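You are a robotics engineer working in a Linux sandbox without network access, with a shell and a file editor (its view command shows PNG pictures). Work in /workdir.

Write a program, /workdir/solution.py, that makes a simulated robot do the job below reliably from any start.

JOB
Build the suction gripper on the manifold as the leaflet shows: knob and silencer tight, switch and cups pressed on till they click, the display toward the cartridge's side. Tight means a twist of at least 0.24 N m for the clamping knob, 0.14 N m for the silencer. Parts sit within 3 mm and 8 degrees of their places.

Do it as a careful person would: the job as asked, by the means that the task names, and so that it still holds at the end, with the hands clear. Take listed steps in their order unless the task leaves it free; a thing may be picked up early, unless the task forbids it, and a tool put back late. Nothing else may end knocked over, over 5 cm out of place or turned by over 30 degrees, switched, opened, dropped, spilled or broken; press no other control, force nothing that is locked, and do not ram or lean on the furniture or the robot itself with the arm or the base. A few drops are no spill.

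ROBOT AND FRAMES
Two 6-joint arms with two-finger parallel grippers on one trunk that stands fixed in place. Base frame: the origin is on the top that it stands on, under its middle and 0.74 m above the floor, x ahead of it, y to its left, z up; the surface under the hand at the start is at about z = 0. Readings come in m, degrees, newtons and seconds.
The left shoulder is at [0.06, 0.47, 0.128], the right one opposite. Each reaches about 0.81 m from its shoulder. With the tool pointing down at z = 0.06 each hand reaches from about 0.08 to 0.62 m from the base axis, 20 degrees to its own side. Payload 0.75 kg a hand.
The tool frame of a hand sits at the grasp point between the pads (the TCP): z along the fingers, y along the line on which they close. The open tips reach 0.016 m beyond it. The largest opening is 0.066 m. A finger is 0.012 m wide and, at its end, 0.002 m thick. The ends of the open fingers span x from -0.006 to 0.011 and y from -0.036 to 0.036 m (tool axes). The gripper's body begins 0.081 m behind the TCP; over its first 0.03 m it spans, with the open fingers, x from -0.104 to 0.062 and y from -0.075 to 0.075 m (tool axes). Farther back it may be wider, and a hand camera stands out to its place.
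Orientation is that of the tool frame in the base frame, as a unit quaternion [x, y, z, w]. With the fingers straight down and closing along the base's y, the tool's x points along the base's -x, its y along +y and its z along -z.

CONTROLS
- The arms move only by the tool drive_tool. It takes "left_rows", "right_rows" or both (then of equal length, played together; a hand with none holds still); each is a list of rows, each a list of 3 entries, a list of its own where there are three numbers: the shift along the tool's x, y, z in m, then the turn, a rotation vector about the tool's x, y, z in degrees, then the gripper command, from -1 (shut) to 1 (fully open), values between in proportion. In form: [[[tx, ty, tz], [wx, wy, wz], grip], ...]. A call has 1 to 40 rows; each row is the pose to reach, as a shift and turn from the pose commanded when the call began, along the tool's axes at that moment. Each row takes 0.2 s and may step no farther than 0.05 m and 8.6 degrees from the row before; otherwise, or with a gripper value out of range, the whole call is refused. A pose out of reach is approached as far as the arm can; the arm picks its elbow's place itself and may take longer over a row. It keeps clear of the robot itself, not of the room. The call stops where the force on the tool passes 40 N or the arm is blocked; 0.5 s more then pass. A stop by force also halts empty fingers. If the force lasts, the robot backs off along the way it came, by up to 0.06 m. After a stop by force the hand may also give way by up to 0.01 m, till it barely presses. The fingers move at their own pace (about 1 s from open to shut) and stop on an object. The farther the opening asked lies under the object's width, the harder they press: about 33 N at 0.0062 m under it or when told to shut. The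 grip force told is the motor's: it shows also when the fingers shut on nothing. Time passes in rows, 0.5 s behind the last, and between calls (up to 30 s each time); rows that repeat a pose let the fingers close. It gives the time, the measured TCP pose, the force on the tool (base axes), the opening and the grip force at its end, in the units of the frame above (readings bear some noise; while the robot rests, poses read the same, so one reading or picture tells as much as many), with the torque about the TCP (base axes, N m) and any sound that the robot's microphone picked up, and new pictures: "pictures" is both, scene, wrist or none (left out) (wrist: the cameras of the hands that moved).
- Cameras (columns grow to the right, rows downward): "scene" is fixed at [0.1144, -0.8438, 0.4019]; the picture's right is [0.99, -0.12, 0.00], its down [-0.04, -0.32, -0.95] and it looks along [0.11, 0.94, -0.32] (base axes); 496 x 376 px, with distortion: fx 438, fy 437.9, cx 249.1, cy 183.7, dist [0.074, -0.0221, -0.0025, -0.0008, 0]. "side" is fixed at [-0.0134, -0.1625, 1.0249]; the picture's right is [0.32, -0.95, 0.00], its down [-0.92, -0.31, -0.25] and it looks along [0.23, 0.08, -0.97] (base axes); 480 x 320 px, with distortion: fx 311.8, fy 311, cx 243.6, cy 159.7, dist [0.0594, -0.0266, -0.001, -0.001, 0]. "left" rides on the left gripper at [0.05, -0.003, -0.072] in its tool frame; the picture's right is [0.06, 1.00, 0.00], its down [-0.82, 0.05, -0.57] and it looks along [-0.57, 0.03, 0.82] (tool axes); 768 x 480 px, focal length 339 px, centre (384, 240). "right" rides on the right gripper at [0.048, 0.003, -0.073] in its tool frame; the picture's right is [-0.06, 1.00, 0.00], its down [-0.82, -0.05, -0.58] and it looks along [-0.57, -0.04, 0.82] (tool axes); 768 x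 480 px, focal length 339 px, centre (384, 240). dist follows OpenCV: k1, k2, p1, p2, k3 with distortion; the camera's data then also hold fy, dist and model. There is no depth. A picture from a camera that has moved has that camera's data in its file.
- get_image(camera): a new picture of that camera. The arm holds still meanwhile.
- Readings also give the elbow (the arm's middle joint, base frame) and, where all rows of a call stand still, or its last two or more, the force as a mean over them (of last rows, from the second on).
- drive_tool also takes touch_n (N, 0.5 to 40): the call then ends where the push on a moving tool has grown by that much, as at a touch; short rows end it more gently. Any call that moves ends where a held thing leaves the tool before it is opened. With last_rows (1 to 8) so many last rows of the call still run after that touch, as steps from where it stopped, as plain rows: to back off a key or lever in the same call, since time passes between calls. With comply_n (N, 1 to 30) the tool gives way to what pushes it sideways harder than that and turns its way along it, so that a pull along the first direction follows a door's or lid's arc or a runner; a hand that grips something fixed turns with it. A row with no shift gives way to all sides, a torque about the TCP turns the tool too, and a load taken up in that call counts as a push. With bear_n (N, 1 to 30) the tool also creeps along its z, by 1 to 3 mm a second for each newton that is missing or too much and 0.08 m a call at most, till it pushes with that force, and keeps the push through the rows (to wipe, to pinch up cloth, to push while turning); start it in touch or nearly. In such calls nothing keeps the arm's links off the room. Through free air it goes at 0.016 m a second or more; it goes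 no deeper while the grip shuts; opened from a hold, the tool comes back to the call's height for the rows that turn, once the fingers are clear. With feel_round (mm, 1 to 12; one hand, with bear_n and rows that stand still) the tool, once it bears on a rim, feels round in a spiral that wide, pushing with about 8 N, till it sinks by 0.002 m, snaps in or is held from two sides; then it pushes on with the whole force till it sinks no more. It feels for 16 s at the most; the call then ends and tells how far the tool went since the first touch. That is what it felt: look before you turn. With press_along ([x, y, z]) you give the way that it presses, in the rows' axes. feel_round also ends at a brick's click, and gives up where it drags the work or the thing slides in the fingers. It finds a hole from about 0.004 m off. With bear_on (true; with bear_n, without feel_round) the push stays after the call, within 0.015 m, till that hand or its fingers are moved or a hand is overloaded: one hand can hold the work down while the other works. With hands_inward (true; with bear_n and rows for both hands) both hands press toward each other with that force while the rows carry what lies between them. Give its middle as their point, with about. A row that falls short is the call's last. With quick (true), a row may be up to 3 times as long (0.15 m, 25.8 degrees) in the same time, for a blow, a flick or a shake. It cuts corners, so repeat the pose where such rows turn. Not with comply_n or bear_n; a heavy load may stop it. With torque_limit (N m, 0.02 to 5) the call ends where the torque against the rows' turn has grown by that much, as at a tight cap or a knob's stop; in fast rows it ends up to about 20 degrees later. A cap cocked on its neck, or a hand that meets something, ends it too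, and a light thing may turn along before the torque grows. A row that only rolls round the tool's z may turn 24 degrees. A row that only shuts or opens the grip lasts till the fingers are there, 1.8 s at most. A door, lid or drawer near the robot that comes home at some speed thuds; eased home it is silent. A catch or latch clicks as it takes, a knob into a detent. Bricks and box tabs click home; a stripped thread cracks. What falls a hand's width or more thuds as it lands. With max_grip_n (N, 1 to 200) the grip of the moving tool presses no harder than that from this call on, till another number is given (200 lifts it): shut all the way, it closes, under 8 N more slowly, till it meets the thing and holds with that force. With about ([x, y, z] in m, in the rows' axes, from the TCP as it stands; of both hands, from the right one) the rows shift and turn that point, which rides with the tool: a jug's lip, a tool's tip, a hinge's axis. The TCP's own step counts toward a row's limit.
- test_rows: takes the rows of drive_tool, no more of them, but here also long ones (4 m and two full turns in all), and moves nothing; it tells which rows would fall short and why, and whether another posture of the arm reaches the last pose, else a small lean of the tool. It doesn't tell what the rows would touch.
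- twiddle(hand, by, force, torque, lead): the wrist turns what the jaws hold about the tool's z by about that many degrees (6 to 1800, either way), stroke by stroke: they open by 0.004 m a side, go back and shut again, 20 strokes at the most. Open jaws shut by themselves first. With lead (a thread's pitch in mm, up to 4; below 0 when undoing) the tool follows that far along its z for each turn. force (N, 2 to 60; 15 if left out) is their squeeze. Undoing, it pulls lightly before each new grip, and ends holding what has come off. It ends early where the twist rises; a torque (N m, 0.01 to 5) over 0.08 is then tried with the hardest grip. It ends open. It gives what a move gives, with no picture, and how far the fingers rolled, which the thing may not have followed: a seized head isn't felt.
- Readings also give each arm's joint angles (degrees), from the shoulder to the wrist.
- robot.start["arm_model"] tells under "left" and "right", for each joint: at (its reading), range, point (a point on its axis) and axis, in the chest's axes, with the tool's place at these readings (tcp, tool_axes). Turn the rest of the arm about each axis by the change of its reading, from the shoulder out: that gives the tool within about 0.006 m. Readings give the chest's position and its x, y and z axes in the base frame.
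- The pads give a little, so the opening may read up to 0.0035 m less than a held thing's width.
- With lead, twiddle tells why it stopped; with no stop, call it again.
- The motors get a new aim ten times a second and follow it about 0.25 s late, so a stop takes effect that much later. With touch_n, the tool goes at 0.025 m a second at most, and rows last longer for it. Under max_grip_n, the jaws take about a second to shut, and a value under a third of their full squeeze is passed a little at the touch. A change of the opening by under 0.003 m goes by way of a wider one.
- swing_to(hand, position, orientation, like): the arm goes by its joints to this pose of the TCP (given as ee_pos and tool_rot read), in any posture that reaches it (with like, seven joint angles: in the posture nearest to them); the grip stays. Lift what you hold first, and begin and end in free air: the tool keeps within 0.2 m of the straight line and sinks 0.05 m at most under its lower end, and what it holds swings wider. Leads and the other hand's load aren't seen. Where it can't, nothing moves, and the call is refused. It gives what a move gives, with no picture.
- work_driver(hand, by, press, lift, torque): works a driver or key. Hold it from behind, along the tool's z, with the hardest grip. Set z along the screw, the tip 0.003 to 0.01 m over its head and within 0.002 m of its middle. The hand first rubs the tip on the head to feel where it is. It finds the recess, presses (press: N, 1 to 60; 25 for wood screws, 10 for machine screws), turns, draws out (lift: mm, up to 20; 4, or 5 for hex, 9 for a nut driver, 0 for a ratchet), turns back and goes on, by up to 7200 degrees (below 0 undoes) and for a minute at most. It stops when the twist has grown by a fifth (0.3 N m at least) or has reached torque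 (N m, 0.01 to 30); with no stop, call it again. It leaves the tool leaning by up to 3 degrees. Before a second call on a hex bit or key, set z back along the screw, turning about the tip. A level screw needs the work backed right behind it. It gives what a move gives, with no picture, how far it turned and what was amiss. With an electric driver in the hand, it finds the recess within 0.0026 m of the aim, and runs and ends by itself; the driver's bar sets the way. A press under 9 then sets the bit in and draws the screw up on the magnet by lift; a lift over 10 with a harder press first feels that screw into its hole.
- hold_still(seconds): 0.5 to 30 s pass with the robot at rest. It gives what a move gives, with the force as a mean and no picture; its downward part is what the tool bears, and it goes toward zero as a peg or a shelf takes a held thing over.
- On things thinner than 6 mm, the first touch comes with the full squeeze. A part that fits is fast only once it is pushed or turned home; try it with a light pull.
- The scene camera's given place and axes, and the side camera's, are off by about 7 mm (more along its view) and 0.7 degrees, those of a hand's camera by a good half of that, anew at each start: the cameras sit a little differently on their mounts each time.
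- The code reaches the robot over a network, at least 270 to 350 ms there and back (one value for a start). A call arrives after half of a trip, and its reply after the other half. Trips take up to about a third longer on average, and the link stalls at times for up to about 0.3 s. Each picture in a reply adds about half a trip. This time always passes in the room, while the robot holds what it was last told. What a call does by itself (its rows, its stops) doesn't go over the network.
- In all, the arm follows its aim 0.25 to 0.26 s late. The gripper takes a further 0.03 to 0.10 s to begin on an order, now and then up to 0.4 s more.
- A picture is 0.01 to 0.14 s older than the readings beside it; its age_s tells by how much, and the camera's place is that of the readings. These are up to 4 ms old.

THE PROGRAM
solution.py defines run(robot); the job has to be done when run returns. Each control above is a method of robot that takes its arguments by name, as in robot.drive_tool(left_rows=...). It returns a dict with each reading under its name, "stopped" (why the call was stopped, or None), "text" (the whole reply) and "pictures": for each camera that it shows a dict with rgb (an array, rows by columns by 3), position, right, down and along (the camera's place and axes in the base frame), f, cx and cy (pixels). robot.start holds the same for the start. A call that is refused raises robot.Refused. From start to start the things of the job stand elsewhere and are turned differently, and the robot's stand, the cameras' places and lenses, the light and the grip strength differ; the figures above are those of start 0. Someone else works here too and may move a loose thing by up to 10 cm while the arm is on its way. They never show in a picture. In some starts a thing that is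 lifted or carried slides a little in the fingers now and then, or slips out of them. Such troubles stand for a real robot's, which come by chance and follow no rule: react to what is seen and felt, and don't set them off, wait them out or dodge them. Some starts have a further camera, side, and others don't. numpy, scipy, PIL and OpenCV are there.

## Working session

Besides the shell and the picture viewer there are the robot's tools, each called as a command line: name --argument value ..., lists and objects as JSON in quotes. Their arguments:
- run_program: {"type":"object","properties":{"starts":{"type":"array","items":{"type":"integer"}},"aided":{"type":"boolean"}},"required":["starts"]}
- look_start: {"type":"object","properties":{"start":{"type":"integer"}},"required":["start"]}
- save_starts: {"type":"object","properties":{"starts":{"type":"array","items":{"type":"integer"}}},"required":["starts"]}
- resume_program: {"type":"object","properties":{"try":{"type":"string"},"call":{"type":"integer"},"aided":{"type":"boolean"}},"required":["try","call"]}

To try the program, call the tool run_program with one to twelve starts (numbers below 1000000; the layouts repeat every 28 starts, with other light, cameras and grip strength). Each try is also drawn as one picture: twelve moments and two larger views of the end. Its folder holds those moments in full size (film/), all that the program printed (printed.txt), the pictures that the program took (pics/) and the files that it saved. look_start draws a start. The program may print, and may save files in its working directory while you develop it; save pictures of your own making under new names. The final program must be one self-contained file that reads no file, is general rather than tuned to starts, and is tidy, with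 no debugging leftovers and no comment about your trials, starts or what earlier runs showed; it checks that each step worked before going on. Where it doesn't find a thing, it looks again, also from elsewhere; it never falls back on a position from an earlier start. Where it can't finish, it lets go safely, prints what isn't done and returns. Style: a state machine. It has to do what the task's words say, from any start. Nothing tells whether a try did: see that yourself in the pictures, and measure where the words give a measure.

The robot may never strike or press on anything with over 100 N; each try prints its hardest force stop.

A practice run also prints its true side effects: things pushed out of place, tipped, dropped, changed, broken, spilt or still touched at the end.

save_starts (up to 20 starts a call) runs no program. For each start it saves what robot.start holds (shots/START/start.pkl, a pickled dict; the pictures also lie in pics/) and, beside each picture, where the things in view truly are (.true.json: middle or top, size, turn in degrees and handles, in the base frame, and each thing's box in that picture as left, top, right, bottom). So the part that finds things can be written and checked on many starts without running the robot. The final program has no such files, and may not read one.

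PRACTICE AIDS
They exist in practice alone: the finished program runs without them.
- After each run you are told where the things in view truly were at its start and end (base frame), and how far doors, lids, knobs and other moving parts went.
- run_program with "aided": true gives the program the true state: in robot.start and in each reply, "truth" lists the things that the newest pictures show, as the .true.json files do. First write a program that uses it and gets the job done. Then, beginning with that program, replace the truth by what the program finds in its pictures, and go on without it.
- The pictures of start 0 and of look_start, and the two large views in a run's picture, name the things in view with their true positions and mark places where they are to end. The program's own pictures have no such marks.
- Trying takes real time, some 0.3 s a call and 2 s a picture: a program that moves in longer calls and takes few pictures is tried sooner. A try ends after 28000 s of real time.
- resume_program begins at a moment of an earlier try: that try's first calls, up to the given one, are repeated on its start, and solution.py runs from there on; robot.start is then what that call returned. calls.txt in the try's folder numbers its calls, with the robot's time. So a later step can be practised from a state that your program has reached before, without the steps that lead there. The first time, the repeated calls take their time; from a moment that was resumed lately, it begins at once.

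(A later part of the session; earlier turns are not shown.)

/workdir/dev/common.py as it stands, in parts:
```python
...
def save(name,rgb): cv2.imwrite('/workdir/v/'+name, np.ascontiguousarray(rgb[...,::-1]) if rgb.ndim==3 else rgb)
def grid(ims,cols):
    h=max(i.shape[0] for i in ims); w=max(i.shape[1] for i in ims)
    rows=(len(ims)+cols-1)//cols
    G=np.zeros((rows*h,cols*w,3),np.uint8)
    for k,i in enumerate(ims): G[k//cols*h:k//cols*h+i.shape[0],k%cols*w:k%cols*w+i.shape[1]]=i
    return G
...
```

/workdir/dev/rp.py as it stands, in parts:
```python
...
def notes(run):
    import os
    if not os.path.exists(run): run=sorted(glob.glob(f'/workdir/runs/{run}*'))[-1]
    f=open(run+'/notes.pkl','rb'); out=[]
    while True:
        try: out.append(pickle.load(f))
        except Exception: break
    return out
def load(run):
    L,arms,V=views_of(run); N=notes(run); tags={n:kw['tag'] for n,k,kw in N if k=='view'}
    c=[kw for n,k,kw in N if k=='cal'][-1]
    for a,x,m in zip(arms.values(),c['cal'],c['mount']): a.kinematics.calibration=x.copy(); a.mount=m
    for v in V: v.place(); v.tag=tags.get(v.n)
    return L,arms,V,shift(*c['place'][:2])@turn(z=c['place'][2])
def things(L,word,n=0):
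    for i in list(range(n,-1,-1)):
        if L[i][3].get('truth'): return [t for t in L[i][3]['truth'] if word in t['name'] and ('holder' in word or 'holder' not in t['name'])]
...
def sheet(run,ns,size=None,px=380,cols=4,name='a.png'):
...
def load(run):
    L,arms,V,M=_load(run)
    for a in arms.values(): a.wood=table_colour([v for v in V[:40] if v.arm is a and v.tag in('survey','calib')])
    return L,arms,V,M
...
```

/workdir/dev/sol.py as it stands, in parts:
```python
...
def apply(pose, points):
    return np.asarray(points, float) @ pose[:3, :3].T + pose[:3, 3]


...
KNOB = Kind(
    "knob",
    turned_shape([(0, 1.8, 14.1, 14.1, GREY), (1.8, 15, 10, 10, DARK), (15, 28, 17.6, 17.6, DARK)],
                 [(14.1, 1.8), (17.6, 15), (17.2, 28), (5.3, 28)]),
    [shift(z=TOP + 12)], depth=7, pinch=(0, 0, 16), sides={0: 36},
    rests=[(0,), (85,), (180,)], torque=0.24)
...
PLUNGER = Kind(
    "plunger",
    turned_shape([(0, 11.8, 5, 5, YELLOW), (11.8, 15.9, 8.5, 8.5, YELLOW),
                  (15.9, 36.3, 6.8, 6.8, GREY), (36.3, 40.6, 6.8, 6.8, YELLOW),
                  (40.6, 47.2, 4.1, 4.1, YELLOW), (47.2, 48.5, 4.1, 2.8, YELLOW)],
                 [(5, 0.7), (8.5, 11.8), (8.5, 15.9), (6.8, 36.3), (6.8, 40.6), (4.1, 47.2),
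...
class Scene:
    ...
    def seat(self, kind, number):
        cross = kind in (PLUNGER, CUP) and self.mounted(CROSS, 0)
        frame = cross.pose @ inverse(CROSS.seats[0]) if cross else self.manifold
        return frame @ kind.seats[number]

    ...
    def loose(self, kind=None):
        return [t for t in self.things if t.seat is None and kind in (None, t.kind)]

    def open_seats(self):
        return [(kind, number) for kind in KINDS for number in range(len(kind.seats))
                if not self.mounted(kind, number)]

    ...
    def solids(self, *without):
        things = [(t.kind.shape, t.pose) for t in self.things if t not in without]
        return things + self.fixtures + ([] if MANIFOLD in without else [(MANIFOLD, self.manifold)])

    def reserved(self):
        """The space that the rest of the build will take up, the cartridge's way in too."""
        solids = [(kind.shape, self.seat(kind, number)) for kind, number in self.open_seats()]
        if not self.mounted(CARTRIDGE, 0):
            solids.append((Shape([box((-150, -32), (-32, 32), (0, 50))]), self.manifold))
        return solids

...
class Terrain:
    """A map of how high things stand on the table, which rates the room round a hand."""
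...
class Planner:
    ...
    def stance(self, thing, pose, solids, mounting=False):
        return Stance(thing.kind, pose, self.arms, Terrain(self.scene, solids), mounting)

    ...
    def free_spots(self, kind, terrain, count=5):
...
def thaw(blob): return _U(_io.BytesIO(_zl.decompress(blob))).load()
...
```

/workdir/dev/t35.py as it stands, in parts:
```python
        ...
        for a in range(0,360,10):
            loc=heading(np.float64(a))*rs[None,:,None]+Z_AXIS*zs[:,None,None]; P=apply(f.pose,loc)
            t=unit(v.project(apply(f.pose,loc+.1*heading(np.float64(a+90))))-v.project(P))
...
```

run_program --starts '[80,81,82,83,84,85,86,88,99,100,103,106]' --aided true

```text
start 80: the program ran to its end; ended at 1220 s after 663 calls; force stops 0; side effects: none; picture: runs/019_start80/film.png
truly, at the start (base frame, m): ejector cartridge middle [0.267, 0.191, 0.01], turned 60.0 degrees; cross plate middle [0.423, 0.351, 0.006], turned 15.0 degrees; spring plunger middle [0.46, -0.046, 0.025], turned 56.0 degrees; spring plunger middle [0.145, -0.227, 0.025], turned -151.0 degrees; spring plunger middle [0.451, 0.188, 0.025], turned 126.0 degrees; spring plunger middle [0.246, 0.116, 0.025], turned 52.0 degrees; clamping knob middle [0.125, 0.263, 0.014], turned 76.0 degrees; silencer middle [0.141, 0.352, 0.033], turned -83.0 degrees; vacuum switch middle [0.059, 0.221, 0.022], turned 165.0 degrees; suction cup middle [0.363, 0.056, 0.013], turned -98.0 degrees; suction cup middle [0.275, 0.021, 0.013], turned 83.0 degrees; suction cup middle [0.09, 0.135, 0.013], turned -27.0 degrees; suction cup middle [0.313, -0.273, 0.013], turned 178.0 degrees; plunger holder middle [0.34, -0.09, 0.008], turned -90.0 degrees; fittings holder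 middle [0.24, 0.385, 0.012], turned -90.0 degrees; leaflet middle [0.639, 0.071, 0.133], turned -92.0 degrees
truly, at the end (base frame, m): ejector cartridge middle [0.359, 0.15, 0.039], turned -90.0 degrees; cross plate middle [0.38, 0.15, 0.064], turned -46.0 degrees; spring plunger middle [0.333, 0.199, 0.082], turned 74.0 degrees; spring plunger middle [0.332, 0.103, 0.082], turned 180.0 degrees; spring plunger middle [0.428, 0.102, 0.082], turned 129.0 degrees; spring plunger middle [0.429, 0.198, 0.082], turned 82.0 degrees; clamping knob middle [0.38, 0.15, 0.084], turned 94.0 degrees; silencer middle [0.38, 0.097, 0.083], turned -52.0 degrees; vacuum switch middle [0.38, 0.203, 0.071], turned -90.0 degrees; suction cup middle [0.333, 0.199, 0.112], turned 144.0 degrees; suction cup middle [0.428, 0.102, 0.112], turned 99.0 degrees; suction cup middle [0.429, 0.198, 0.112], turned 33.0 degrees; suction cup middle [0.332, 0.103, 0.112], turned -152.0 degrees; fittings holder middle [0.24, 0.385, 0.012], turned -90.0 degrees; plunger holder middle [0.34, -0.09, 0.008], turned -90.0 degrees

start 81: the program ran to its end; ended at 1462 s after 751 calls; force stops 0; side effects: none; picture: runs/019_start81/film.png
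truly, at the start (base frame, m): ejector cartridge middle [0.425, 0.163, 0.01], turned 32.0 degrees; cross plate middle [0.442, 0.265, 0.006], turned -76.0 degrees; spring plunger middle [0.47, -0.199, 0.025], turned 154.0 degrees; spring plunger middle [0.274, -0.099, 0.025], turned -17.0 degrees; spring plunger middle [0.531, 0.088, 0.025], turned 151.0 degrees; spring plunger middle [0.413, -0.212, 0.025], turned 145.0 degrees; clamping knob middle [0.497, -0.066, 0.014], turned 11.0 degrees; silencer middle [0.158, 0.126, 0.033], turned 47.0 degrees; vacuum switch middle [0.152, 0.378, 0.022], turned 119.0 degrees; suction cup middle [0.207, -0.157, 0.013], turned -135.0 degrees; suction cup middle [0.212, 0.083, 0.013], turned -172.0 degrees; suction cup middle [0.24, -0.337, 0.013], turned 150.0 degrees; suction cup middle [0.524, -0.144, 0.013], turned -99.0 degrees; fittings holder middle [0.24, 0.285, 0.012], turned -90.0 degrees; plunger holder middle [0.34, -0.19, 0.008], turned -90.0 degrees; leaflet middle [0.662, 0.151, 0.133], turned -90.0 degrees
truly, at the end (base frame, m): ejector cartridge middle [0.36, 0.05, 0.039], turned -90.0 degrees; cross plate middle [0.38, 0.05, 0.064], turned -136.0 degrees; spring plunger middle [0.427, 0.002, 0.082], turned 138.0 degrees; spring plunger middle [0.429, 0.098, 0.082], turned 10.0 degrees; spring plunger middle [0.333, 0.099, 0.082], turned 179.0 degrees; spring plunger middle [0.331, 0.003, 0.082], turned 146.0 degrees; clamping knob middle [0.38, 0.05, 0.084], turned 48.0 degrees; silencer middle [0.38, -0.003, 0.083], turned -71.0 degrees; vacuum switch middle [0.38, 0.103, 0.071], turned -90.0 degrees; suction cup middle [0.333, 0.099, 0.112], turned -106.0 degrees; suction cup middle [0.429, 0.098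, 0.112], turned -145.0 degrees; suction cup middle [0.331, 0.003, 0.112], turned 163.0 degrees; suction cup middle [0.427, 0.002, 0.112], turned -87.0 degrees; fittings holder middle [0.24, 0.285, 0.012], turned -90.0 degrees; plunger holder middle [0.34, -0.19, 0.008], turned -90.0 degrees

start 82: the program ran to its end; ended at 1270 s after 667 calls; force stops 0; side effects: none; picture: runs/019_start82/film.png
truly, at the start (base frame, m): ejector cartridge middle [0.228, 0.305, 0.01], turned 106.0 degrees; cross plate middle [0.494, 0.459, 0.006], turned 95.0 degrees; spring plunger middle [0.173, 0.036, 0.025], turned -126.0 degrees; spring plunger middle [0.334, -0.263, 0.025], turned 87.0 degrees; spring plunger middle [0.46, 0.046, 0.025], turned 94.0 degrees; spring plunger middle [0.151, 0.087, 0.025], turned 136.0 degrees; clamping knob middle [0.317, 0.241, 0.014], turned -167.0 degrees; silencer middle [0.267, 0.151, 0.033], turned -165.0 degrees; vacuum switch middle [0.364, 0.471, 0.022], turned -5.0 degrees; suction cup middle [0.396, 0.059, 0.013], turned -76.0 degrees; suction cup middle [0.116, -0.133, 0.013], turned -178.0 degrees; suction cup middle [0.403, -0.013, 0.013], turned -176.0 degrees; suction cup middle [0.4, -0.088, 0.013], turned -174.0 degrees; plunger holder middle [0.34, -0.09, 0.008], turned -90.0 degrees; leaflet middle [0.607, 0.062, 0.133], turned -86.0 degrees; fittings holder middle [0.176, 0.398, 0.012], turned -84.0 degrees
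truly, at the end (base frame, m): ejector cartridge middle [0.36, 0.15, 0.039], turned -90.0 degrees; cross plate middle [0.38, 0.15, 0.064], turned 45.0 degrees; spring plunger middle [0.428, 0.102, 0.082], turned -68.0 degrees; spring plunger middle [0.332, 0.102, 0.082], turned 102.0 degrees; spring plunger middle [0.333, 0.199, 0.082], turned -163.0 degrees; spring plunger middle [0.429, 0.197, 0.082], turned -177.0 degrees; clamping knob middle [0.38, 0.15, 0.084], turned 166.0 degrees; silencer middle [0.38, 0.097, 0.083], turned 165.0 degrees; vacuum switch middle [0.38, 0.203, 0.071], turned -90.0 degrees; suction cup middle [0.429, 0.197, 0.112], turned -33.0 degrees; suction cup middle [0.428, 0.102, 0.112], turned -118.0 degrees; suction cup middle [0.333, 0.199, 0.112], turned 152.0 degrees; suction cup middle [0.332, 0.102, 0.112], turned 171.0 degrees; fittings holder middle [0.176, 0.398, 0.012], turned -84.0 degrees; plunger holder middle [0.34, -0.09, 0.008], turned -90.0 degrees

start 83: the program ran to its end; ended at 1223 s after 673 calls; force stops 0; side effects: none; picture: runs/019_start83/film.png
truly, at the start (base frame, m): ejector cartridge middle [0.333, 0.34, 0.01], turned -46.0 degrees; cross plate middle [0.419, 0.33, 0.006], turned -175.0 degrees; spring plunger middle [0.265, -0.195, 0.025], turned 124.0 degrees; spring plunger middle [0.466, 0.142, 0.025], turned 168.0 degrees; spring plunger middle [0.105, -0.186, 0.025], turned 14.0 degrees; spring plunger middle [0.289, -0.108, 0.025], turned 159.0 degrees; clamping knob middle [0.179, -0.038, 0.014], turned -27.0 degrees; silencer middle [0.16, 0.251, 0.033], turned -176.0 degrees; vacuum switch middle [0.327, 0.187, 0.022], turned 161.0 degrees; suction cup middle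 [0.426, -0.095, 0.013], turned -70.0 degrees; suction cup middle [0.068, -0.314, 0.013], turned -41.0 degrees; suction cup middle [0.207, 0.065, 0.013], turned -163.0 degrees; suction cup middle [0.286, -0.39, 0.013], turned 177.0 degrees; plunger holder middle [0.34, -0.19, 0.008], turned -90.0 degrees; fittings holder middle [0.243, 0.332, 0.012], turned -93.0 degrees; leaflet middle [0.643, 0.028, 0.133], turned -95.0 degrees
truly, at the end (base frame, m): ejector cartridge middle [0.36, 0.05, 0.039], turned 90.0 degrees; cross plate middle [0.38, 0.05, 0.064], turned 135.0 degrees; spring plunger middle [0.332, 0.002, 0.082], turned 93.0 degrees; spring plunger middle [0.428, 0.098, 0.082], turned -147.0 degrees; spring plunger middle [0.332, 0.099, 0.082], turned -2.0 degrees; spring plunger middle [0.428, 0.002, 0.082], turned 102.0 degrees; clamping knob middle [0.38, 0.05, 0.084], turned -48.0 degrees; silencer middle [0.38, -0.003, 0.083], turned 162.0 degrees; vacuum switch middle [0.38, 0.103, 0.071], turned -90.0 degrees; suction cup middle [0.332, 0.099, 0.112], turned -55.0 degrees; suction cup middle [0.332, 0.002, 0.112], turned 34.0 degrees; suction cup middle [0.428, 0.098, 0.112], turned -119.0 degrees; suction cup middle [0.428, 0.002, 0.112], turned -153.0 degrees; fittings holder middle [0.243, 0.332, 0.012], turned -93.0 degrees; plunger holder middle [0.34, -0.19, 0.008], turned -90.0 degrees

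start 84: the program ran to its end; ended at 1703 s after 818 calls; force stops 0; side effects: none; picture: runs/019_start84/film.png
truly, at the start (base frame, m): ejector cartridge middle [0.282, 0.19, 0.01], turned 74.0 degrees; cross plate middle [0.368, 0.269, 0.006], turned -20.0 degrees; spring plunger middle [0.187, -0.094, 0.025], turned -108.0 degrees; spring plunger middle [0.241, -0.284, 0.025], turned 173.0 degrees; spring plunger middle [0.379, -0.309, 0.025], turned -121.0 degrees; spring plunger middle [0.11, -0.068, 0.025], turned 43.0 degrees; clamping knob middle [0.192, -0.329, 0.014], turned -107.0 degrees; silencer middle [0.325, 0.131, 0.033], turned 67.0 degrees; vacuum switch middle [0.175, 0.36, 0.014], turned -7.0 degrees; suction cup middle [0.401, 0.004, 0.013], turned -135.0 degrees; suction cup middle [0.1, 0.083, 0.013], turned 19.0 degrees; suction cup middle [0.247, -0.109, 0.013], turned -89.0 degrees; suction cup middle [0.417, -0.096, 0.013], turned -95.0 degrees; plunger holder middle [0.29, -0.24, 0.008], turned -90.0 degrees; leaflet middle [0.585, 0.034, 0.133], turned -90.0 degrees; fittings holder middle [0.192, 0.24, 0.012], turned -102.0 degrees
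truly, at the end (base frame, m): ejector cartridge middle [0.31, 0.0, 0.039], turned 90.0 degrees; cross plate middle [0.33, 0.0, 0.064], turned -45.0 degrees; spring plunger middle [0.155, -0.104, 0.008], turned -70.0 degrees; spring plunger middle [0.241, -0.284, 0.025], turned 173.0 degrees; spring plunger middle [0.379, -0.309, 0.025], turned -121.0 degrees; spring plunger middle [0.11, -0.068, 0.025], turned 43.0 degrees; clamping knob middle [0.33, 0.0, 0.084], turned -104.0 degrees; silencer middle [0.33, -0.053, 0.083], turned -120.0 degrees; vacuum switch middle [0.342, 0.049, 0.077], turned -132.0 degrees; suction cup middle [0.129, -0.132, 0.013], turned 120.0 degrees; suction cup middle [0.1, 0.083, 0.013], turned 19.0 degrees; suction cup middle [0.263, -0.128, 0.013], turned -55.0 degrees; suction cup middle [0.417, -0.096, 0.013], turned -95.0 degrees; plunger holder middle [0.29, -0.24, 0.008], turned -90.0 degrees; fittings holder middle [0.192, 0.24, 0.012], turned -102.0 degrees
Setback: practice drop.
Setback: practice drop.
Setback: practice drop.
Setback: practice drop.
Setback: the right arm stopped short.
Setback: the right arm stopped short.
Setback: the right arm stopped short.
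Setback: the right arm stopped short.
Setback: practice drop.
Not done: switch 1 of 1 is not mounted.
Not done: plunger 1 of 4 is not mounted.
Not done: plunger 2 of 4 is not mounted.
Not done: plunger 3 of 4 is not mounted.
Not done: plunger 4 of 4 is not mounted.
Not done: cup 1 of 4 is not mounted.
Not done: cup 2 of 4 is not mounted.
Not done: cup 3 of 4 is not mounted.
Not done: cup 4 of 4 is not mounted.

start 85: the program ran to its end; ended at 2400 s after 1224 calls; force stops 0; side effects: none; picture: runs/019_start85/film.png
truly, at the start (base frame, m): ejector cartridge middle [0.122, 0.206, 0.01], turned 25.0 degrees; cross plate middle [0.4, 0.314, 0.006], turned 94.0 degrees; spring plunger middle [0.254, -0.039, 0.025], turned -171.0 degrees; spring plunger middle [0.467, 0.181, 0.025], turned 133.0 degrees; spring plunger middle [0.455, 0.009, 0.025], turned 122.0 degrees; spring plunger middle [0.412, -0.037, 0.025], turned -85.0 degrees; clamping knob middle [0.161, -0.13, 0.014], turned -98.0 degrees; silencer middle [0.483, 0.057, 0.033], turned 71.0 degrees; vacuum switch middle [0.303, 0.07, 0.012], turned 21.0 degrees; suction cup middle [0.193, -0.301, 0.013], turned 148.0 degrees; suction cup middle [0.392, 0.139, 0.013], turned 148.0 degrees; suction cup middle [0.138, 0.074, 0.013], turned 74.0 degrees; suction cup middle [0.462, -0.128, 0.013], turned -5.0 degrees; plunger holder middle [0.34, -0.19, 0.008], turned -90.0 degrees; fittings holder middle [0.24, 0.285, 0.012], turned -90.0 degrees; leaflet middle [0.616, 0.05, 0.133], turned -89.0 degrees
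truly, at the end (base frame, m): ejector cartridge middle [0.36, 0.05, 0.039], turned -90.0 degrees; cross plate middle [0.38, 0.05, 0.064], turned 45.0 degrees; spring plunger middle [0.428, 0.001, 0.082], turned 145.0 degrees; spring plunger middle [0.332, 0.098, 0.082], turned 103.0 degrees; spring plunger middle [0.428, 0.098, 0.082], turned 85.0 degrees; spring plunger middle [0.332, 0.002, 0.082], turned -144.0 degrees; clamping knob middle [0.38, 0.05, 0.084], turned 123.0 degrees; silencer middle [0.38, -0.003, 0.083], turned 118.0 degrees; vacuum switch middle [0.38, 0.103, 0.071], turned -90.0 degrees; suction cup middle [0.332, 0.098, 0.112], turned 88.0 degrees; suction cup middle [0.355, 0.01, 0.083], turned -150.0 degrees; suction cup middle [0.428, 0.098, 0.112], turned 105.0 degrees; suction cup middle [0.428, 0.001, 0.112], turned -4.0 degrees; fittings holder middle [0.24, 0.285, 0.012], turned -90.0 degrees; plunger holder middle [0.34, -0.19, 0.008], turned -90.0 degrees
Setback: practice drop.
Setback: practice drop.
Setback: practice drop.
Setback: practice drop.
Setback: the switch did not show its display.
Setback: practice drop.
Setback: practice drop.
Setback: practice drop.
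Not done: cup 4 of 4 is not mounted.

start 86: the program ran to its end; ended at 797 s after 358 calls; force stops 0; side effects: none; picture: runs/019_start86/film.png
truly, at the start (base frame, m): ejector cartridge middle [0.246, 0.332, 0.017], turned 81.0 degrees; cross plate middle [0.46, 0.344, 0.006], turned 78.0 degrees; spring plunger middle [0.251, 0.086, 0.025], turned 67.0 degrees; spring plunger middle [0.144, 0.202, 0.025], turned -128.0 degrees; spring plunger middle [0.107, -0.303, 0.025], turned -46.0 degrees; spring plunger middle [0.424, -0.119, 0.025], turned -152.0 degrees; clamping knob middle [0.089, 0.101, 0.014], turned -176.0 degrees; silencer middle [0.282, 0.485, 0.033], turned -41.0 degrees; vacuum switch middle [0.114, 0.026, 0.022], turned -95.0 degrees; suction cup middle [0.422, 0.21, 0.013], turned -17.0 degrees; suction cup middle [0.245, -0.286, 0.013], turned -131.0 degrees; suction cup middle [0.193, 0.044, 0.013], turned 49.0 degrees; suction cup middle [0.221, -0.161, 0.013], turned -59.0 degrees; fittings holder middle [0.177, 0.325, 0.012], turned -77.0 degrees; plunger holder middle [0.29, -0.14, 0.008], turned -90.0 degrees
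truly, at the end (base frame, m): ejector cartridge middle [0.31, 0.1, 0.039], turned -90.0 degrees; cross plate middle [0.33, 0.1, 0.064], turned 135.0 degrees; spring plunger middle [0.139, -0.047, 0.025], turned 82.0 degrees; spring plunger middle [0.144, 0.202, 0.025], turned -128.0 degrees; spring plunger middle [0.107, -0.303, 0.025], turned -46.0 degrees; spring plunger middle [0.424, -0.119, 0.025], turned -152.0 degrees; clamping knob middle [0.163, 0.155, 0.014], turned -21.0 degrees; silencer middle [0.282, 0.485, 0.033], turned -41.0 degrees; vacuum switch middle [0.114, 0.026, 0.022], turned -95.0 degrees; suction cup middle [0.42, 0.128, 0.013], turned -67.0 degrees; suction cup middle [0.245, -0.286, 0.013], turned -131.0 degrees; suction cup middle [0.206, -0.089, 0.013], turned 49.0 degrees; suction cup middle [0.221, -0.161, 0.013], turned -59.0 degrees; fittings holder middle [0.177, 0.325, 0.012], turned -77.0 degrees; plunger holder middle [0.29, -0.14, 0.008], turned -90.0 degrees
Setback: practice drop.
Setback: practice drop.
Setback: practice drop.
Setback: the knob lies where no hand can take it.
Setback: the knob lies where no hand can take it.
Setback: the knob lies where no hand can take it.
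Setback: the knob lies where no hand can take it.
Setback: the knob lies where no hand can take it.
Setback: the knob lies where no hand can take it.
Not done: knob 1 of 1 is not mounted.
Not done: silencer 1 of 1 is not mounted.
Not done: switch 1 of 1 is not mounted.
Not done: plunger 1 of 4 is not mounted.
Not done: plunger 2 of 4 is not mounted.
Not done: plunger 3 of 4 is not mounted.
Not done: plunger 4 of 4 is not mounted.
Not done: cup 1 of 4 is not mounted.
Not done: cup 2 of 4 is not mounted.
Not done: cup 3 of 4 is not mounted.
Not done: cup 4 of 4 is not mounted.

start 88: the program ran to its end; ended at 1371 s after 626 calls; force stops 0; side effects: none; picture: runs/019_start88/film.png
truly, at the start (base frame, m): ejector cartridge middle [0.28, 0.152, 0.01], turned 102.0 degrees; cross plate middle [0.301, 0.326, 0.006], turned -87.0 degrees; spring plunger middle [0.163, -0.084, 0.025], turned 118.0 degrees; spring plunger middle [0.105, 0.086, 0.025], turned 12.0 degrees; spring plunger middle [0.053, -0.148, 0.025], turned 55.0 degrees; spring plunger middle [0.313, -0.348, 0.025], turned 112.0 degrees; clamping knob middle [0.021, -0.219, 0.014], turned 19.0 degrees; silencer middle [0.047, 0.143, 0.033], turned 18.0 degrees; vacuum switch middle [0.007, 0.283, 0.022], turned 94.0 degrees; suction cup middle [0.2, 0.14, 0.013], turned 132.0 degrees; suction cup middle [0.106, 0.144, 0.013], turned 162.0 degrees; suction cup middle [0.213, 0.021, 0.013], turned 83.0 degrees; suction cup middle [0.372, -0.154, 0.013], turned -93.0 degrees; plunger holder middle [0.24, -0.19, 0.008], turned -90.0 degrees; leaflet middle [0.556, 0.07, 0.133], turned -87.0 degrees; fittings holder middle [0.14, 0.285, 0.012], turned -90.0 degrees
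truly, at the end (base frame, m): ejector cartridge middle [0.26, 0.05, 0.039], turned -90.0 degrees; cross plate middle [0.28, 0.05, 0.064], turned -135.0 degrees; spring plunger middle [0.163, -0.084, 0.025], turned 118.0 degrees; spring plunger middle [0.105, 0.086, 0.025], turned 12.0 degrees; spring plunger middle [0.053, -0.148, 0.025], turned 55.0 degrees; spring plunger middle [0.313, -0.348, 0.025], turned 112.0 degrees; clamping knob middle [0.28, 0.05, 0.084], turned 92.0 degrees; silencer middle [0.317, 0.017, 0.082], turned 128.0 degrees; vacuum switch middle [0.007, 0.283, 0.022], turned 94.0 degrees; suction cup middle [0.2, 0.14, 0.013], turned 132.0 degrees; suction cup middle [0.106, 0.144, 0.013], turned 162.0 degrees; suction cup middle [0.156, -0.151, 0.013], turned 157.0 degrees; suction cup middle [0.372, -0.154, 0.013], turned -93.0 degrees; fittings holder middle [0.14, 0.285, 0.012], turned -90.0 degrees; plunger holder middle [0.24, -0.19, 0.008], turned -90.0 degrees
Setback: practice drop.
Setback: practice drop.
Setback: practice drop.
Setback: the knob is not where it was.
Setback: practice drop.
Not done: silencer 1 of 1 is not mounted.
Not done: switch 1 of 1 is not mounted.
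Not done: plunger 1 of 4 is not mounted.
Not done: plunger 2 of 4 is not mounted.
Not done: plunger 3 of 4 is not mounted.
Not done: plunger 4 of 4 is not mounted.
Not done: cup 1 of 4 is not mounted.
Not done: cup 2 of 4 is not mounted.
Not done: cup 3 of 4 is not mounted.
Not done: cup 4 of 4 is not mounted.

start 99: the program ran to its end; ended at 1151 s after 567 calls; force stops 0; side effects: none; picture: runs/019_start99/film.png
truly, at the start (base frame, m): ejector cartridge middle [0.484, 0.219, 0.01], turned -116.0 degrees; cross plate middle [0.422, 0.385, 0.006], turned 179.0 degrees; spring plunger middle [0.38, 0.278, 0.025], turned -151.0 degrees; spring plunger middle [0.134, -0.203, 0.025], turned 27.0 degrees; spring plunger middle [0.241, -0.137, 0.025], turned 33.0 degrees; spring plunger middle [0.247, 0.074, 0.025], turned -171.0 degrees; clamping knob middle [0.447, 0.028, 0.014], turned -89.0 degrees; silencer middle [0.256, 0.204, 0.033], turned 65.0 degrees; vacuum switch middle [0.33, 0.034, 0.022], turned 165.0 degrees; suction cup middle [0.425, -0.173, 0.013], turned 34.0 degrees; suction cup middle [0.127, 0.161, 0.013], turned -52.0 degrees; suction cup middle [0.336, -0.229, 0.013], turned -22.0 degrees; suction cup middle [0.1, -0.025, 0.013], turned -176.0 degrees; plunger holder middle [0.34, -0.09, 0.008], turned -90.0 degrees; leaflet middle [0.648, 0.166, 0.133], turned -92.0 degrees; fittings holder middle [0.24, 0.385, 0.012], turned -90.0 degrees
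truly, at the end (base frame, m): ejector cartridge middle [0.36, 0.15, 0.039], turned -90.0 degrees; cross plate middle [0.38, 0.15, 0.064], turned 135.0 degrees; spring plunger middle [0.428, 0.102, 0.082], turned -138.0 degrees; spring plunger middle [0.229, -0.02, 0.008], turned -36.0 degrees; spring plunger middle [0.333, 0.198, 0.082], turned 60.0 degrees; spring plunger middle [0.429, 0.198, 0.082], turned -128.0 degrees; clamping knob middle [0.38, 0.15, 0.084], turned -102.0 degrees; silencer middle [0.38, 0.097, 0.083], turned 50.0 degrees; vacuum switch middle [0.38, 0.203, 0.071], turned -90.0 degrees; suction cup middle [0.425, -0.173, 0.013], turned 34.0 degrees; suction cup middle [0.127, 0.161, 0.013], turned -52.0 degrees; suction cup middle [0.336, -0.229, 0.013], turned -22.0 degrees; suction cup middle [0.1, -0.025, 0.013], turned -176.0 degrees; fittings holder middle [0.24, 0.385, 0.012], turned -90.0 degrees; leaflet middle [0.648, 0.166, 0.133], turned -92.0 degrees; plunger holder middle [0.34, -0.09, 0.008], turned -90.0 degrees
Setback: the right arm stopped short.
Setback: the plunger lies where no hand can take it.
Setback: the plunger lies where no hand can take it.
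Setback: the plunger lies where no hand can take it.
Setback: the plunger lies where no hand can take it.
Setback: the plunger lies where no hand can take it.
Setback: the plunger lies where no hand can take it.
Not done: plunger 4 of 4 is not mounted.
Not done: cup 1 of 4 is not mounted.
Not done: cup 2 of 4 is not mounted.
Not done: cup 3 of 4 is not mounted.
Not done: cup 4 of 4 is not mounted.

start 100: the program ran to its end; ended at 1902 s after 869 calls; force stops 0; side effects: none; picture: runs/019_start100/film.png
truly, at the start (base frame, m): ejector cartridge middle [0.244, 0.251, 0.01], turned -144.0 degrees; cross plate middle [0.45, 0.185, 0.006], turned 87.0 degrees; spring plunger middle [0.267, -0.391, 0.025], turned 90.0 degrees; spring plunger middle [0.153, -0.125, 0.025], turned -48.0 degrees; spring plunger middle [0.538, 0.001, 0.025], turned -159.0 degrees; spring plunger middle [0.223, -0.148, 0.025], turned -75.0 degrees; clamping knob middle [0.168, -0.241, 0.014], turned 74.0 degrees; silencer middle [0.204, -0.004, 0.033], turned 137.0 degrees; vacuum switch middle [0.249, -0.062, 0.022], turned -109.0 degrees; suction cup middle [0.517, -0.151, 0.013], turned 104.0 degrees; suction cup middle [0.225, -0.347, 0.013], turned 102.0 degrees; suction cup middle [0.381, -0.492, 0.013], turned 84.0 degrees; suction cup middle [0.302, -0.2, 0.013], turned 102.0 degrees; fittings holder middle [0.29, 0.135, 0.012], turned -90.0 degrees; plunger holder middle [0.39, -0.34, 0.008], turned -90.0 degrees
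truly, at the end (base frame, m): ejector cartridge middle [0.41, -0.1, 0.039], turned -90.0 degrees; cross plate middle [0.43, -0.1, 0.064], turned -137.0 degrees; spring plunger middle [0.476, -0.149, 0.082], turned 89.0 degrees; spring plunger middle [0.384, -0.05, 0.082], turned -79.0 degrees; spring plunger middle [0.38, -0.146, 0.082], turned -175.0 degrees; spring plunger middle [0.48, -0.053, 0.082], turned -92.0 degrees; clamping knob middle [0.43, -0.1, 0.084], turned 33.0 degrees; silencer middle [0.43, -0.153, 0.083], turned 107.0 degrees; vacuum switch middle [0.43, -0.047, 0.071], turned -90.0 degrees; suction cup middle [0.384, -0.05, 0.112], turned 162.0 degrees; suction cup middle [0.38, -0.146, 0.112], turned 116.0 degrees; suction cup middle [0.476, -0.149, 0.112], turned 127.0 degrees; suction cup middle [0.48, -0.053, 0.112], turned 100.0 degrees; plunger holder middle [0.39, -0.34, 0.008], turned -90.0 degrees; fittings holder middle [0.29, 0.135, 0.012], turned -90.0 degrees
Setback: the fingers did not close well on the cross plate.
Setback: the fingers did not close well on the cross plate.
Setback: the fingers did not close well on the cross plate.
Setback: the cup is not where it was.

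start 103: the program ran to its end; ended at 1247 s after 616 calls; force stops 0; side effects: none; picture: runs/019_start103/film.png
truly, at the start (base frame, m): ejector cartridge middle [0.217, 0.275, 0.024], turned -53.0 degrees; cross plate middle [0.4, 0.257, 0.006], turned -74.0 degrees; spring plunger middle [0.448, -0.342, 0.025], turned -180.0 degrees; spring plunger middle [0.286, -0.03, 0.025], turned 138.0 degrees; spring plunger middle [0.412, -0.273, 0.008], turned -89.0 degrees; spring plunger middle [0.524, 0.046, 0.008], turned 34.0 degrees; clamping knob middle [0.344, -0.05, 0.014], turned 157.0 degrees; silencer middle [0.467, 0.12, 0.012], turned 104.0 degrees; vacuum switch middle [0.28, 0.42, 0.022], turned 137.0 degrees; suction cup middle [0.449, -0.013, 0.013], turned 104.0 degrees; suction cup middle [0.27, 0.058, 0.013], turned 129.0 degrees; suction cup middle [0.252, -0.194, 0.013], turned -168.0 degrees; suction cup middle [0.199, -0.257, 0.013], turned 155.0 degrees; plunger holder middle [0.355, -0.197, 0.008], turned -95.0 degrees; fittings holder middle [0.231, 0.285, 0.012], turned -89.0 degrees; leaflet middle [0.639, 0.12, 0.133], turned -89.0 degrees
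truly, at the end (base frame, m): ejector cartridge middle [0.36, 0.05, 0.039], turned -90.0 degrees; cross plate middle [0.38, 0.05, 0.064], turned -45.0 degrees; spring plunger middle [0.427, 0.001, 0.082], turned 179.0 degrees; spring plunger middle [0.428, 0.097, 0.082], turned 94.0 degrees; spring plunger middle [0.412, -0.273, 0.008], turned -89.0 degrees; spring plunger middle [0.524, 0.046, 0.008], turned 34.0 degrees; clamping knob middle [0.38, 0.05, 0.084], turned 174.0 degrees; silencer middle [0.38, -0.003, 0.083], turned -12.0 degrees; vacuum switch middle [0.38, 0.103, 0.071], turned -90.0 degrees; suction cup middle [0.156, 0.0, 0.013], turned 180.0 degrees; suction cup middle [0.221, -0.036, 0.013], turned 114.0 degrees; suction cup middle [0.252, -0.194, 0.013], turned -168.0 degrees; suction cup middle [0.199, -0.257, 0.013], turned 155.0 degrees; fittings holder middle [0.232, 0.284, 0.012], turned -88.0 degrees; plunger holder middle [0.355, -0.197, 0.008], turned -95.0 degrees
Setback: the plunger lies where no hand can take it.
Setback: the plunger lies where no hand can take it.
Setback: the plunger lies where no hand can take it.
Setback: the plunger lies where no hand can take it.
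Setback: the plunger lies where no hand can take it.
Setback: the plunger lies where no hand can take it.
Setback: the plunger lies where no hand can take it.
Not done: plunger 3 of 4 is not mounted.
Not done: plunger 4 of 4 is not mounted.
Not done: cup 1 of 4 is not mounted.
Not done: cup 2 of 4 is not mounted.
Not done: cup 3 of 4 is not mounted.
Not done: cup 4 of 4 is not mounted.

start 106: the program ran to its end; ended at 821 s after 426 calls; force stops 0; side effects: none; picture: runs/019_start106/film.png
truly, at the start (base frame, m): ejector cartridge middle [0.326, -0.014, 0.01], turned -64.0 degrees; cross plate middle [0.346, 0.455, 0.006], turned 86.0 degrees; spring plunger middle [0.318, -0.259, 0.025], turned -172.0 degrees; spring plunger middle [0.096, -0.354, 0.025], turned 49.0 degrees; spring plunger middle [0.391, 0.101, 0.025], turned -114.0 degrees; spring plunger middle [0.403, 0.003, 0.025], turned -21.0 degrees; clamping knob middle [0.397, 0.219, 0.014], turned 134.0 degrees; silencer middle [0.31, 0.293, 0.033], turned 155.0 degrees; vacuum switch middle [0.189, 0.474, 0.022], turned -152.0 degrees; suction cup middle [0.094, 0.176, 0.013], turned 150.0 degrees; suction cup middle [0.228, -0.069, 0.013], turned -138.0 degrees; suction cup middle [0.177, 0.166, 0.013], turned 24.0 degrees; suction cup middle [0.104, -0.098, 0.013], turned -37.0 degrees; fittings holder middle [0.19, 0.335, 0.012], turned -90.0 degrees; leaflet middle [0.578, 0.033, 0.133], turned -80.0 degrees; plunger holder middle [0.29, -0.14, 0.008], turned -90.0 degrees
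truly, at the end (base frame, m): ejector cartridge middle [0.309, 0.1, 0.039], turned -90.0 degrees; cross plate middle [0.33, 0.1, 0.064], turned 45.0 degrees; spring plunger middle [0.318, -0.259, 0.025], turned -172.0 degrees; spring plunger middle [0.096, -0.354, 0.025], turned 49.0 degrees; spring plunger middle [0.121, 0.091, 0.025], turned 171.0 degrees; spring plunger middle [0.403, 0.003, 0.025], turned -21.0 degrees; clamping knob middle [0.33, 0.1, 0.084], turned 134.0 degrees; silencer middle [0.33, 0.047, 0.083], turned 130.0 degrees; vacuum switch middle [0.189, 0.474, 0.022], turned -152.0 degrees; suction cup middle [0.094, 0.176, 0.013], turned 150.0 degrees; suction cup middle [0.228, -0.069, 0.013], turned -138.0 degrees; suction cup middle [0.177, 0.166, 0.013], turned 24.0 degrees; suction cup middle [0.104, -0.098, 0.013], turned -37.0 degrees; fittings holder middle [0.19, 0.335, 0.012], turned -90.0 degrees; plunger holder middle [0.289, -0.144, 0.008], turned -91.0 degrees
Setback: the left arm stopped short.
Setback: the left arm stopped short.
Setback: the left arm stopped short.
Setback: the left arm stopped short.
Setback: the left arm stopped short.
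Setback: the left arm stopped short.
Setback: the left arm stopped short.
Not done: switch 1 of 1 is not mounted.
Not done: plunger 1 of 4 is not mounted.
Not done: plunger 2 of 4 is not mounted.
Not done: plunger 3 of 4 is not mounted.
Not done: plunger 4 of 4 is not mounted.
Not done: cup 1 of 4 is not mounted.
Not done: cup 2 of 4 is not mounted.
Not done: cup 3 of 4 is not mounted.
Not done: cup 4 of 4 is not mounted.
```

```bash
cd /workdir; cp -r src snap/src019; for s in 106 99 84 100; do echo == $s; grep -B2 "SETBACK" runs/019_start$s/dbg.txt | grep -v "^--\|STATE\|THINGS\|no hand\|practice\|truth" | cut -c1-210 | head -12; done; grep "PLAN switch" runs/019_start106/dbg.txt; grep "THINGS" runs/019_start86/dbg.txt | tail -1; grep "THINGS" runs/019_start103/dbg.txt | tail -1;  grep "THINGS" runs/019_start99/dbg.txt | tail -1
```

```text
== 106
[359 716s] sight switch 0.92 0.96 78 [0.   1.14 0.  ] [ 0.05 -0.73  0.04 -0.07 -0.2  -0.33]
[360 718s]    >> drive_tool left hand out of reach, approached as far as the arm can: row 4 (row 4: the arm would meet the robot's body; short by 0.009 m and 0.0 degrees)
[360 718s] SETBACK the left arm stopped short
[369 731s] sight switch 0.93 0.97 78 [0. 0. 0.] [-0.06 -0.25 -0.19 -0.04 -0.15  0.66]
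[370 733s]    >> drive_tool left hand out of reach, approached as far as the arm can: row 4 (row 4: the arm would meet the robot's body; short by 0.01 m and 0.0 degrees)
[370 733s] SETBACK the left arm stopped short
[379 745s] sight switch 0.93 0.96 78 [0. 0. 0.] [ 0.19  0.24  0.17  0.01 -0.09 -0.31]
[380 747s]    >> drive_tool left hand out of reach, approached as far as the arm can: row 4 (row 4: the arm would meet the robot's body; short by 0.006 m and 0.0 degrees)
[380 747s] SETBACK the left arm stopped short
[389 762s] sight switch 0.94 0.88 76 [0. 0. 0.] [ 0.22 -0.86  0.52  0.01  0.17  0.08]
[390 763s]    >> drive_tool left hand out of reach, approached as far as the arm can: row 2 (row 2: the arm would meet the robot's body; short by 0.009 m and 0.0 degrees)
[390 763s] SETBACK the left arm stopped short
== 99
[480 929s]    >> drive_tool heard: thud | stopped in row 13 (right hand): the held thing left the tool; the commanded pose is now the measured one
[480 929s] SETBACK the right arm stopped short
== 84
[130 304s] TESTDROP cartridge end [214.45   2.43  48.72]
[200 423s] TESTDROP cross plate lift [397.89 259.89  44.51]
[255 529s] TESTDROP knob end [328.99   3.4  133.21]
[388 793s] TESTDROP silencer mid [282.38 -28.25 189.89]
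[435 885s]    >> drive_tool right hand out of reach, approached as far as the arm can: row 21 (row 21: the arm would meet the robot's body; short by 0.004 m and 0.0 degrees)
[435 885s] SETBACK the right arm stopped short
[442 896s]    >> drive_tool right hand out of reach, approached as far as the arm can: row 2 (row 2: the arm would meet the robot's body; short by 0.008 m and 0.0 degrees)
[442 896s] SETBACK the right arm stopped short
[447 904s]    >> drive_tool right hand out of reach, approached as far as the arm can: row 6 (row 6: the arm would meet the robot's body; short by 0.004 m and 0.0 degrees)
[447 904s] SETBACK the right arm stopped short
[454 915s]    >> drive_tool right hand out of reach, approached as far as the arm can: row 2 (row 2: the arm would meet the robot's body; short by 0.009 m and 0.0 degrees)
[454 915s] SETBACK the right arm stopped short
== 100
[159 359s]   steer [ 0.33 -0.76 -0.09] [-1.  1.  1. -1. -1.]
[160 361s] gripped 32.6 20.0
[160 361s] SETBACK the fingers did not close well on the cross plate
[177 389s]   steer [ 1.06  1.07 -0.38] [-1.  1.  1.  1. -1.]
[178 391s] gripped 31.4 20.0
[178 391s] SETBACK the fingers did not close well on the cross plate
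[193 418s]   steer [-0.05 -1.13 -0.18] [ 1.  1.  1.  1. -1.]
[194 420s] gripped 32.3 20.0
[194 420s] SETBACK the fingers did not close well on the cross plate
[727 1647s] sight cup 0.99 0.97 72 [0. 0. 0.] [-0.06 -0.05  0.09 -0.01  0.03 -0.  ]
[729 1650s] sight cup -1.0 0.02 76 [-8.  8.  0.] [-0.3   0.22 -0.04  0.   -0.    0.  ]
[729 1650s] SETBACK the cup is not where it was
[354 705s] PLAN switch left seat 0 cost 7.7 [-37.5  134.     1.67   6.03] from [189.55 472.88  21.29] to [329.14 152.55  49.  ]
[365 725s] PLAN switch left seat 0 cost 13.7 [-37.5  134.     7.68   6.03] from [189.6  473.29  21.33] to [329.14 152.55  49.  ]
[375 740s] PLAN switch left seat 0 cost 19.79 [-37.5  134.    13.76   6.03] from [189.54 473.04  21.14] to [329.14 152.55  49.  ]
[385 754s] PLAN switch left seat 0 cost 20.18 [-37.5   39.    11.82   8.36] from [189.73 473.27  21.32] to [329.14 152.55  49.  ]
[395 770s] PLAN switch left seat 0 cost 25.71 [-37.5  134.    19.68   6.03] from [189.95 472.41  21.83] to [329.14 152.55  49.  ]
[405 787s] PLAN switch left seat 0 cost 26.11 [-45.    37.    16.35   9.76] from [189.71 473.36  21.53] to [329.14 152.55  49.  ]
[415 804s] PLAN switch left seat 0 cost 31.54 [-37.5   39.    23.18   8.36] from [190.21 472.1   22.19] to [329.14 152.55  49.  ]
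[357 790s] THINGS cup(206,-88,14|0) cup(423,210,13|0) cup(244,-285,15|0) cup(221,-161,14|0) swi(114,25,21|0) sil(282,484,33|0) plu(144,201,26|0) plu(140,-48,25|0) plu(425,-120,24|0) plu(107,-303,26|0) kno(163,155,13|180) missing []
[614 1238s] THINGS cup(220,-35,12|0) cup(156,0,12|0) cup(254,-194,13|0) cup(201,-258,14|0) plu(414,-274,8|93) plu(524,47,8|94) missing []
[565 1142s] THINGS cup(339,-229,11|0) cup(127,162,12|0) cup(427,-173,11|0) cup(101,-25,12|0) plu(230,-20,6|93) missing []
```

```bash
cd /workdir/dev && cat > t44.py <<'E'
from rp import *
for r,n,kind in (('019_start103',614,PLUNGER),('019_start99',565,PLUNGER),('019_start86',357,KNOB)):
    run='/workdir/runs/'+r
    st=[kw for m,k,kw in notes(run) if k=='state' and m<=int(n) and kw['name']=='choose'][-1]; job=thaw(st['job']); sc=job.scene; pl=job.planner
    for th in sc.loose(kind):
        s=pl.stance(th,th.pose,sc.solids(th)); e=pl.stance(th,sc.seat(kind,sc.open_seats()[0][1]),sc.solids(th),True)
        print(r,th.middle,apply(th.pose,kind.pinch),'start',sorted(set(kind.pitches[np.isfinite(s.costs).any(0)])),'end',sorted(set(kind.pitches[np.isfinite(e.costs).any(0)])))
        print(pl.free_spots(kind,Terrain(sc,sc.solids(th)+sc.reserved())))
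E
python3 t44.py | sed 's/np.float64//g' | cut -c1-300; awk -F'[][ ]' '$2>=425 && $2<=470' ../runs/019_start84/dbg.txt | grep -v steer | cut -c1-150; grep "PLAN cross" ../runs/019_start100/dbg.txt
```

```text
019_start103 [ 408.73 -274.95    7.73] [ 417.45 -275.6     7.24] start [(-127.5), (-120.0), (-112.5), (-105.0), (-97.5), (-90.0), (-82.5), (-75.0), (60.0), (67.5), (75.0), (82.5), (90.0), (97.5), (105.0), (112.5)] end [(-60.0), (-52.5), (-45.0), (-37.5), (-30.0), (-22.5), (-15.0), (-7.5), (0.0), (7.
[array([220.,  42.,   0.]), array([ 220., -112.,    0.]), array([220., 132.,   0.]), array([136., -74.,   0.]), array([136.,  76.,   0.])]
019_start103 [520.61  44.53   8.11] [525.42  37.25   7.51] start [(-127.5), (-120.0), (112.5)] end [(-60.0), (-52.5), (-45.0), (-37.5), (-30.0), (-22.5), (-15.0), (-7.5), (0.0), (7.5), (15.0), (22.5), (30.0), (37.5), (45.0), (52.5)]
[array([220.,  42.,   0.]), array([ 220., -112.,    0.]), array([220., 132.,   0.]), array([136., -74.,   0.]), array([136.,  76.,   0.])]
019_start99 [223.07 -21.39   6.44] [227.64 -13.94   5.94] start [(-105.0), (-97.5), (-90.0), (82.5), (90.0), (97.5)] end [(-60.0), (-52.5), (-45.0), (-37.5), (-30.0), (-22.5), (-15.0), (-7.5), (0.0), (7.5), (15.0), (22.5), (30.0), (37.5), (45.0), (52.5)]
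[array([220.,   0.,   0.]), array([220., -90.,   0.]), array([220.,  90.,   0.]), array([138.,  38.,   0.]), array([ 220., -180.,    0.])]
019_start86 [166.36 152.42  13.37] [166.36 152.43  11.37] start [(-180.0), (-172.5), (-165.0), (-157.5), (-150.0), (-142.5), (-135.0), (142.5), (150.0), (157.5), (165.0), (172.5)] end [(0.0), (7.5)]
[array([220.,   0.,   0.]), array([216.,  90.,   0.]), array([218., 180.,   0.]), array([126.,  92.,   0.]), array([368., -42.,   0.])]
[426 867s] sight silencer 0.94 0.95 155 [0. 0. 0.] [-0.22 -0.02 -0.43  0.02  0.72 -0.11]
[428 870s] sight silencer 0.91 0.93 159 [0. 0. 0.] [ 0.22  0.14  0.45  0.22 -1.08 -0.12]
[428 870s] STATE grasp silencer
[430 873s] sight silencer 0.9 0.88 137 [ 0.   -0.77  0.  ] [-0.02  0.34 -0.1   0.67  0.69  0.17]
[432 876s] gripped 23.2 25.0
[433 877s] held 0.85 116 [ 0.69 -0.13 -2.16 -0.06  0.23  0.48] open 23.4
[433 877s]   truth silencer [-0.1  0.3 -0.2] yaw -91.0 tilt 90 mine 89.05
[433 877s] STATE carry silencer
[435 885s]    >> drive_tool right hand out of reach, approached as far as the arm can: row 21 (row 21: the arm would meet the robot's body; short by 0
[435 885s] SETBACK the right arm stopped short
[435 885s] STATE recover silencer
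[436 886s] STATE carry silencer
[440 893s] STATE set_down silencer
[441 894s] held 0.87 117 [-0.07  0.04  0.13  0.01  0.15 -0.09] open 23.4
[441 894s]   truth silencer [-1.2 -0.1  1.2] yaw -142.0 tilt 1 mine 0.22
[442 896s]    >> drive_tool right hand out of reach, approached as far as the arm can: row 2 (row 2: the arm would meet the robot's body; short by 0.0
[442 896s] SETBACK the right arm stopped short
[442 896s] STATE recover silencer
[443 897s] STATE carry silencer
[447 904s]    >> drive_tool right hand out of reach, approached as far as the arm can: row 6 (row 6: the arm would meet the robot's body; short by 0.0
[447 904s] SETBACK the right arm stopped short
[447 904s] STATE recover silencer
[448 906s] STATE carry silencer
[452 913s] STATE set_down silencer
[453 914s] held 0.87 116 [-0.    0.01  0.05  0.01  0.03 -0.07] open 23.4
[453 914s]   truth silencer [-0.8 -0.2  2. ] yaw -143.0 tilt 0 mine 0.25
[454 915s]    >> drive_tool right hand out of reach, approached as far as the arm can: row 2 (row 2: the arm would meet the robot's body; short by 0.0
[454 915s] SETBACK the right arm stopped short
[454 915s] STATE recover silencer
[455 916s] STATE carry silencer
[459 926s] STATE set_down silencer
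[460 927s] held 0.88 117 [ 0.05 -0.02 -0.17  0.   -0.12 -0.02] open 23.4
[460 927s]   truth silencer [-0.1  1.   0.4] yaw -91.0 tilt 90 mine 88.67
[463 931s] STATE release silencer
[464 932s] eased [-0.25 -0.49 -1.01  0.3   0.61 -0.4 ] F [2.7 3.  2.1] open 23.4
[465 934s] let go [-0.35 -0.49 -1.01  0.3   0.61 -0.4 ] F [ 0.6  0.8 -0.2] open 39.4
[466 936s] STATE check silencer
[468 939s] sight silencer 0.96 0.98 161 [ 0.   -0.86  0.  ] [-0.17 -0.2  -0.23 -0.05 -0.91 -0.18]
[468 939s]   truth silencer [-0.4  0.1  0.9] yaw -90.0 tilt 90 mine 88.07
[468 939s] STATE choose silencer
[468 939s] PLAN silencer right seat None cost 8.71 [52.5  62.    0.44  1.26] from [ 193.82 -191.4    12.14] to [ 196. -188.    0.]
[468 939s] STATE reach silencer
[150 342s] PLAN cross plate left seat 0 cost 7.69 [45.   61.    1.4   6.29] from [448.3  184.79   7.71] to [429.57 -99.99  58.  ]
[163 366s] PLAN cross plate left seat 0 cost 7.7 [45.   61.    1.41  6.29] from [449.41 186.18   8.69] to [429.57 -99.99  58.  ]
[181 396s] PLAN cross plate left seat 0 cost 7.88 [45.   61.    1.59  6.29] from [448.6  187.41   8.94] to [429.57 -99.99  58.  ]
[197 425s] PLAN cross plate left seat 0 cost 7.9 [-22.5   43.     0.67   7.24] from [446.35 190.45   8.17] to [429.57 -99.99  58.  ]
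```

```bash
cd /workdir/dev && cat > t38.py <<'E'
from rp import *
run='/workdir/runs/019_start100'
L,arms,V,M=load(run); ns=[v.n for v in V if 150<v.n<215]; print(ns)
for n in (150,165,182,200,215): print(n,things(L,'cross',n))
ims=sheet(run,ns[1:3]+ns[-3:-1],px=480,name=None)
save('a.png',grid(ims,4))
N=notes('/workdir/runs/019_start84')
for n,k,kw in N:
    if k=='drive' and n in (434,435,442,447,454): print(n,kw['side'],kw['joints'].round(),kw['pose'][:3,3].round(),kw['pose'][:3,2].round(2))
E
python3 t38.py | cut -c1-400
```

```text
[154, 156, 158, 167, 169, 171, 186, 188, 190, 201, 203, 205, 211]
150 [{'name': 'cross plate', 'centre': [0.45, 0.185, 0.006], 'size': [0.158, 0.158, 0.012], 'yaw': 87.0, 'tilt': 0, 'foot_top_z': [0.0, 0.012]}]
165 [{'name': 'cross plate', 'centre': [0.45, 0.187, 0.006], 'size': [0.158, 0.158, 0.012], 'yaw': 87.0, 'tilt': 0, 'foot_top_z': [0.0, 0.012]}]
182 [{'name': 'cross plate', 'centre': [0.449, 0.189, 0.006], 'size': [0.158, 0.158, 0.012], 'yaw': 88.0, 'tilt': 0, 'foot_top_z': [0.0, 0.012]}]
200 [{'name': 'cross plate', 'centre': [0.446, 0.189, 0.006], 'size': [0.158, 0.158, 0.012], 'yaw': 92.0, 'tilt': 0, 'foot_top_z': [0.0, 0.012]}]
215 [{'name': 'cross plate', 'centre': [0.428, -0.102, 0.103], 'size': [0.158, 0.158, 0.012], 'yaw': -135.0, 'tilt': 0, 'foot_top_z': [0.096, 0.11]}]
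434 right [ 47.  19. 111.  24.  78.  36.] [ 211. -191.   42.] [-0.58  0.01 -0.81]
435 right [ 94.  52.  52. -56.  85. 103.] [188.  90.  79.] [ 0.8  -0.01 -0.6 ]
442 right [ 94.  52.  53. -56.  84. 104.] [190.  89.  72.] [ 0.81 -0.02 -0.59]
447 right [ 94.  52.  52. -56.  86. 103.] [188.  90.  83.] [ 0.81 -0.02 -0.59]
454 right [ 94.  52.  53. -56.  85. 104.] [189.  89.  73.] [ 0.81 -0.02 -0.59]
```

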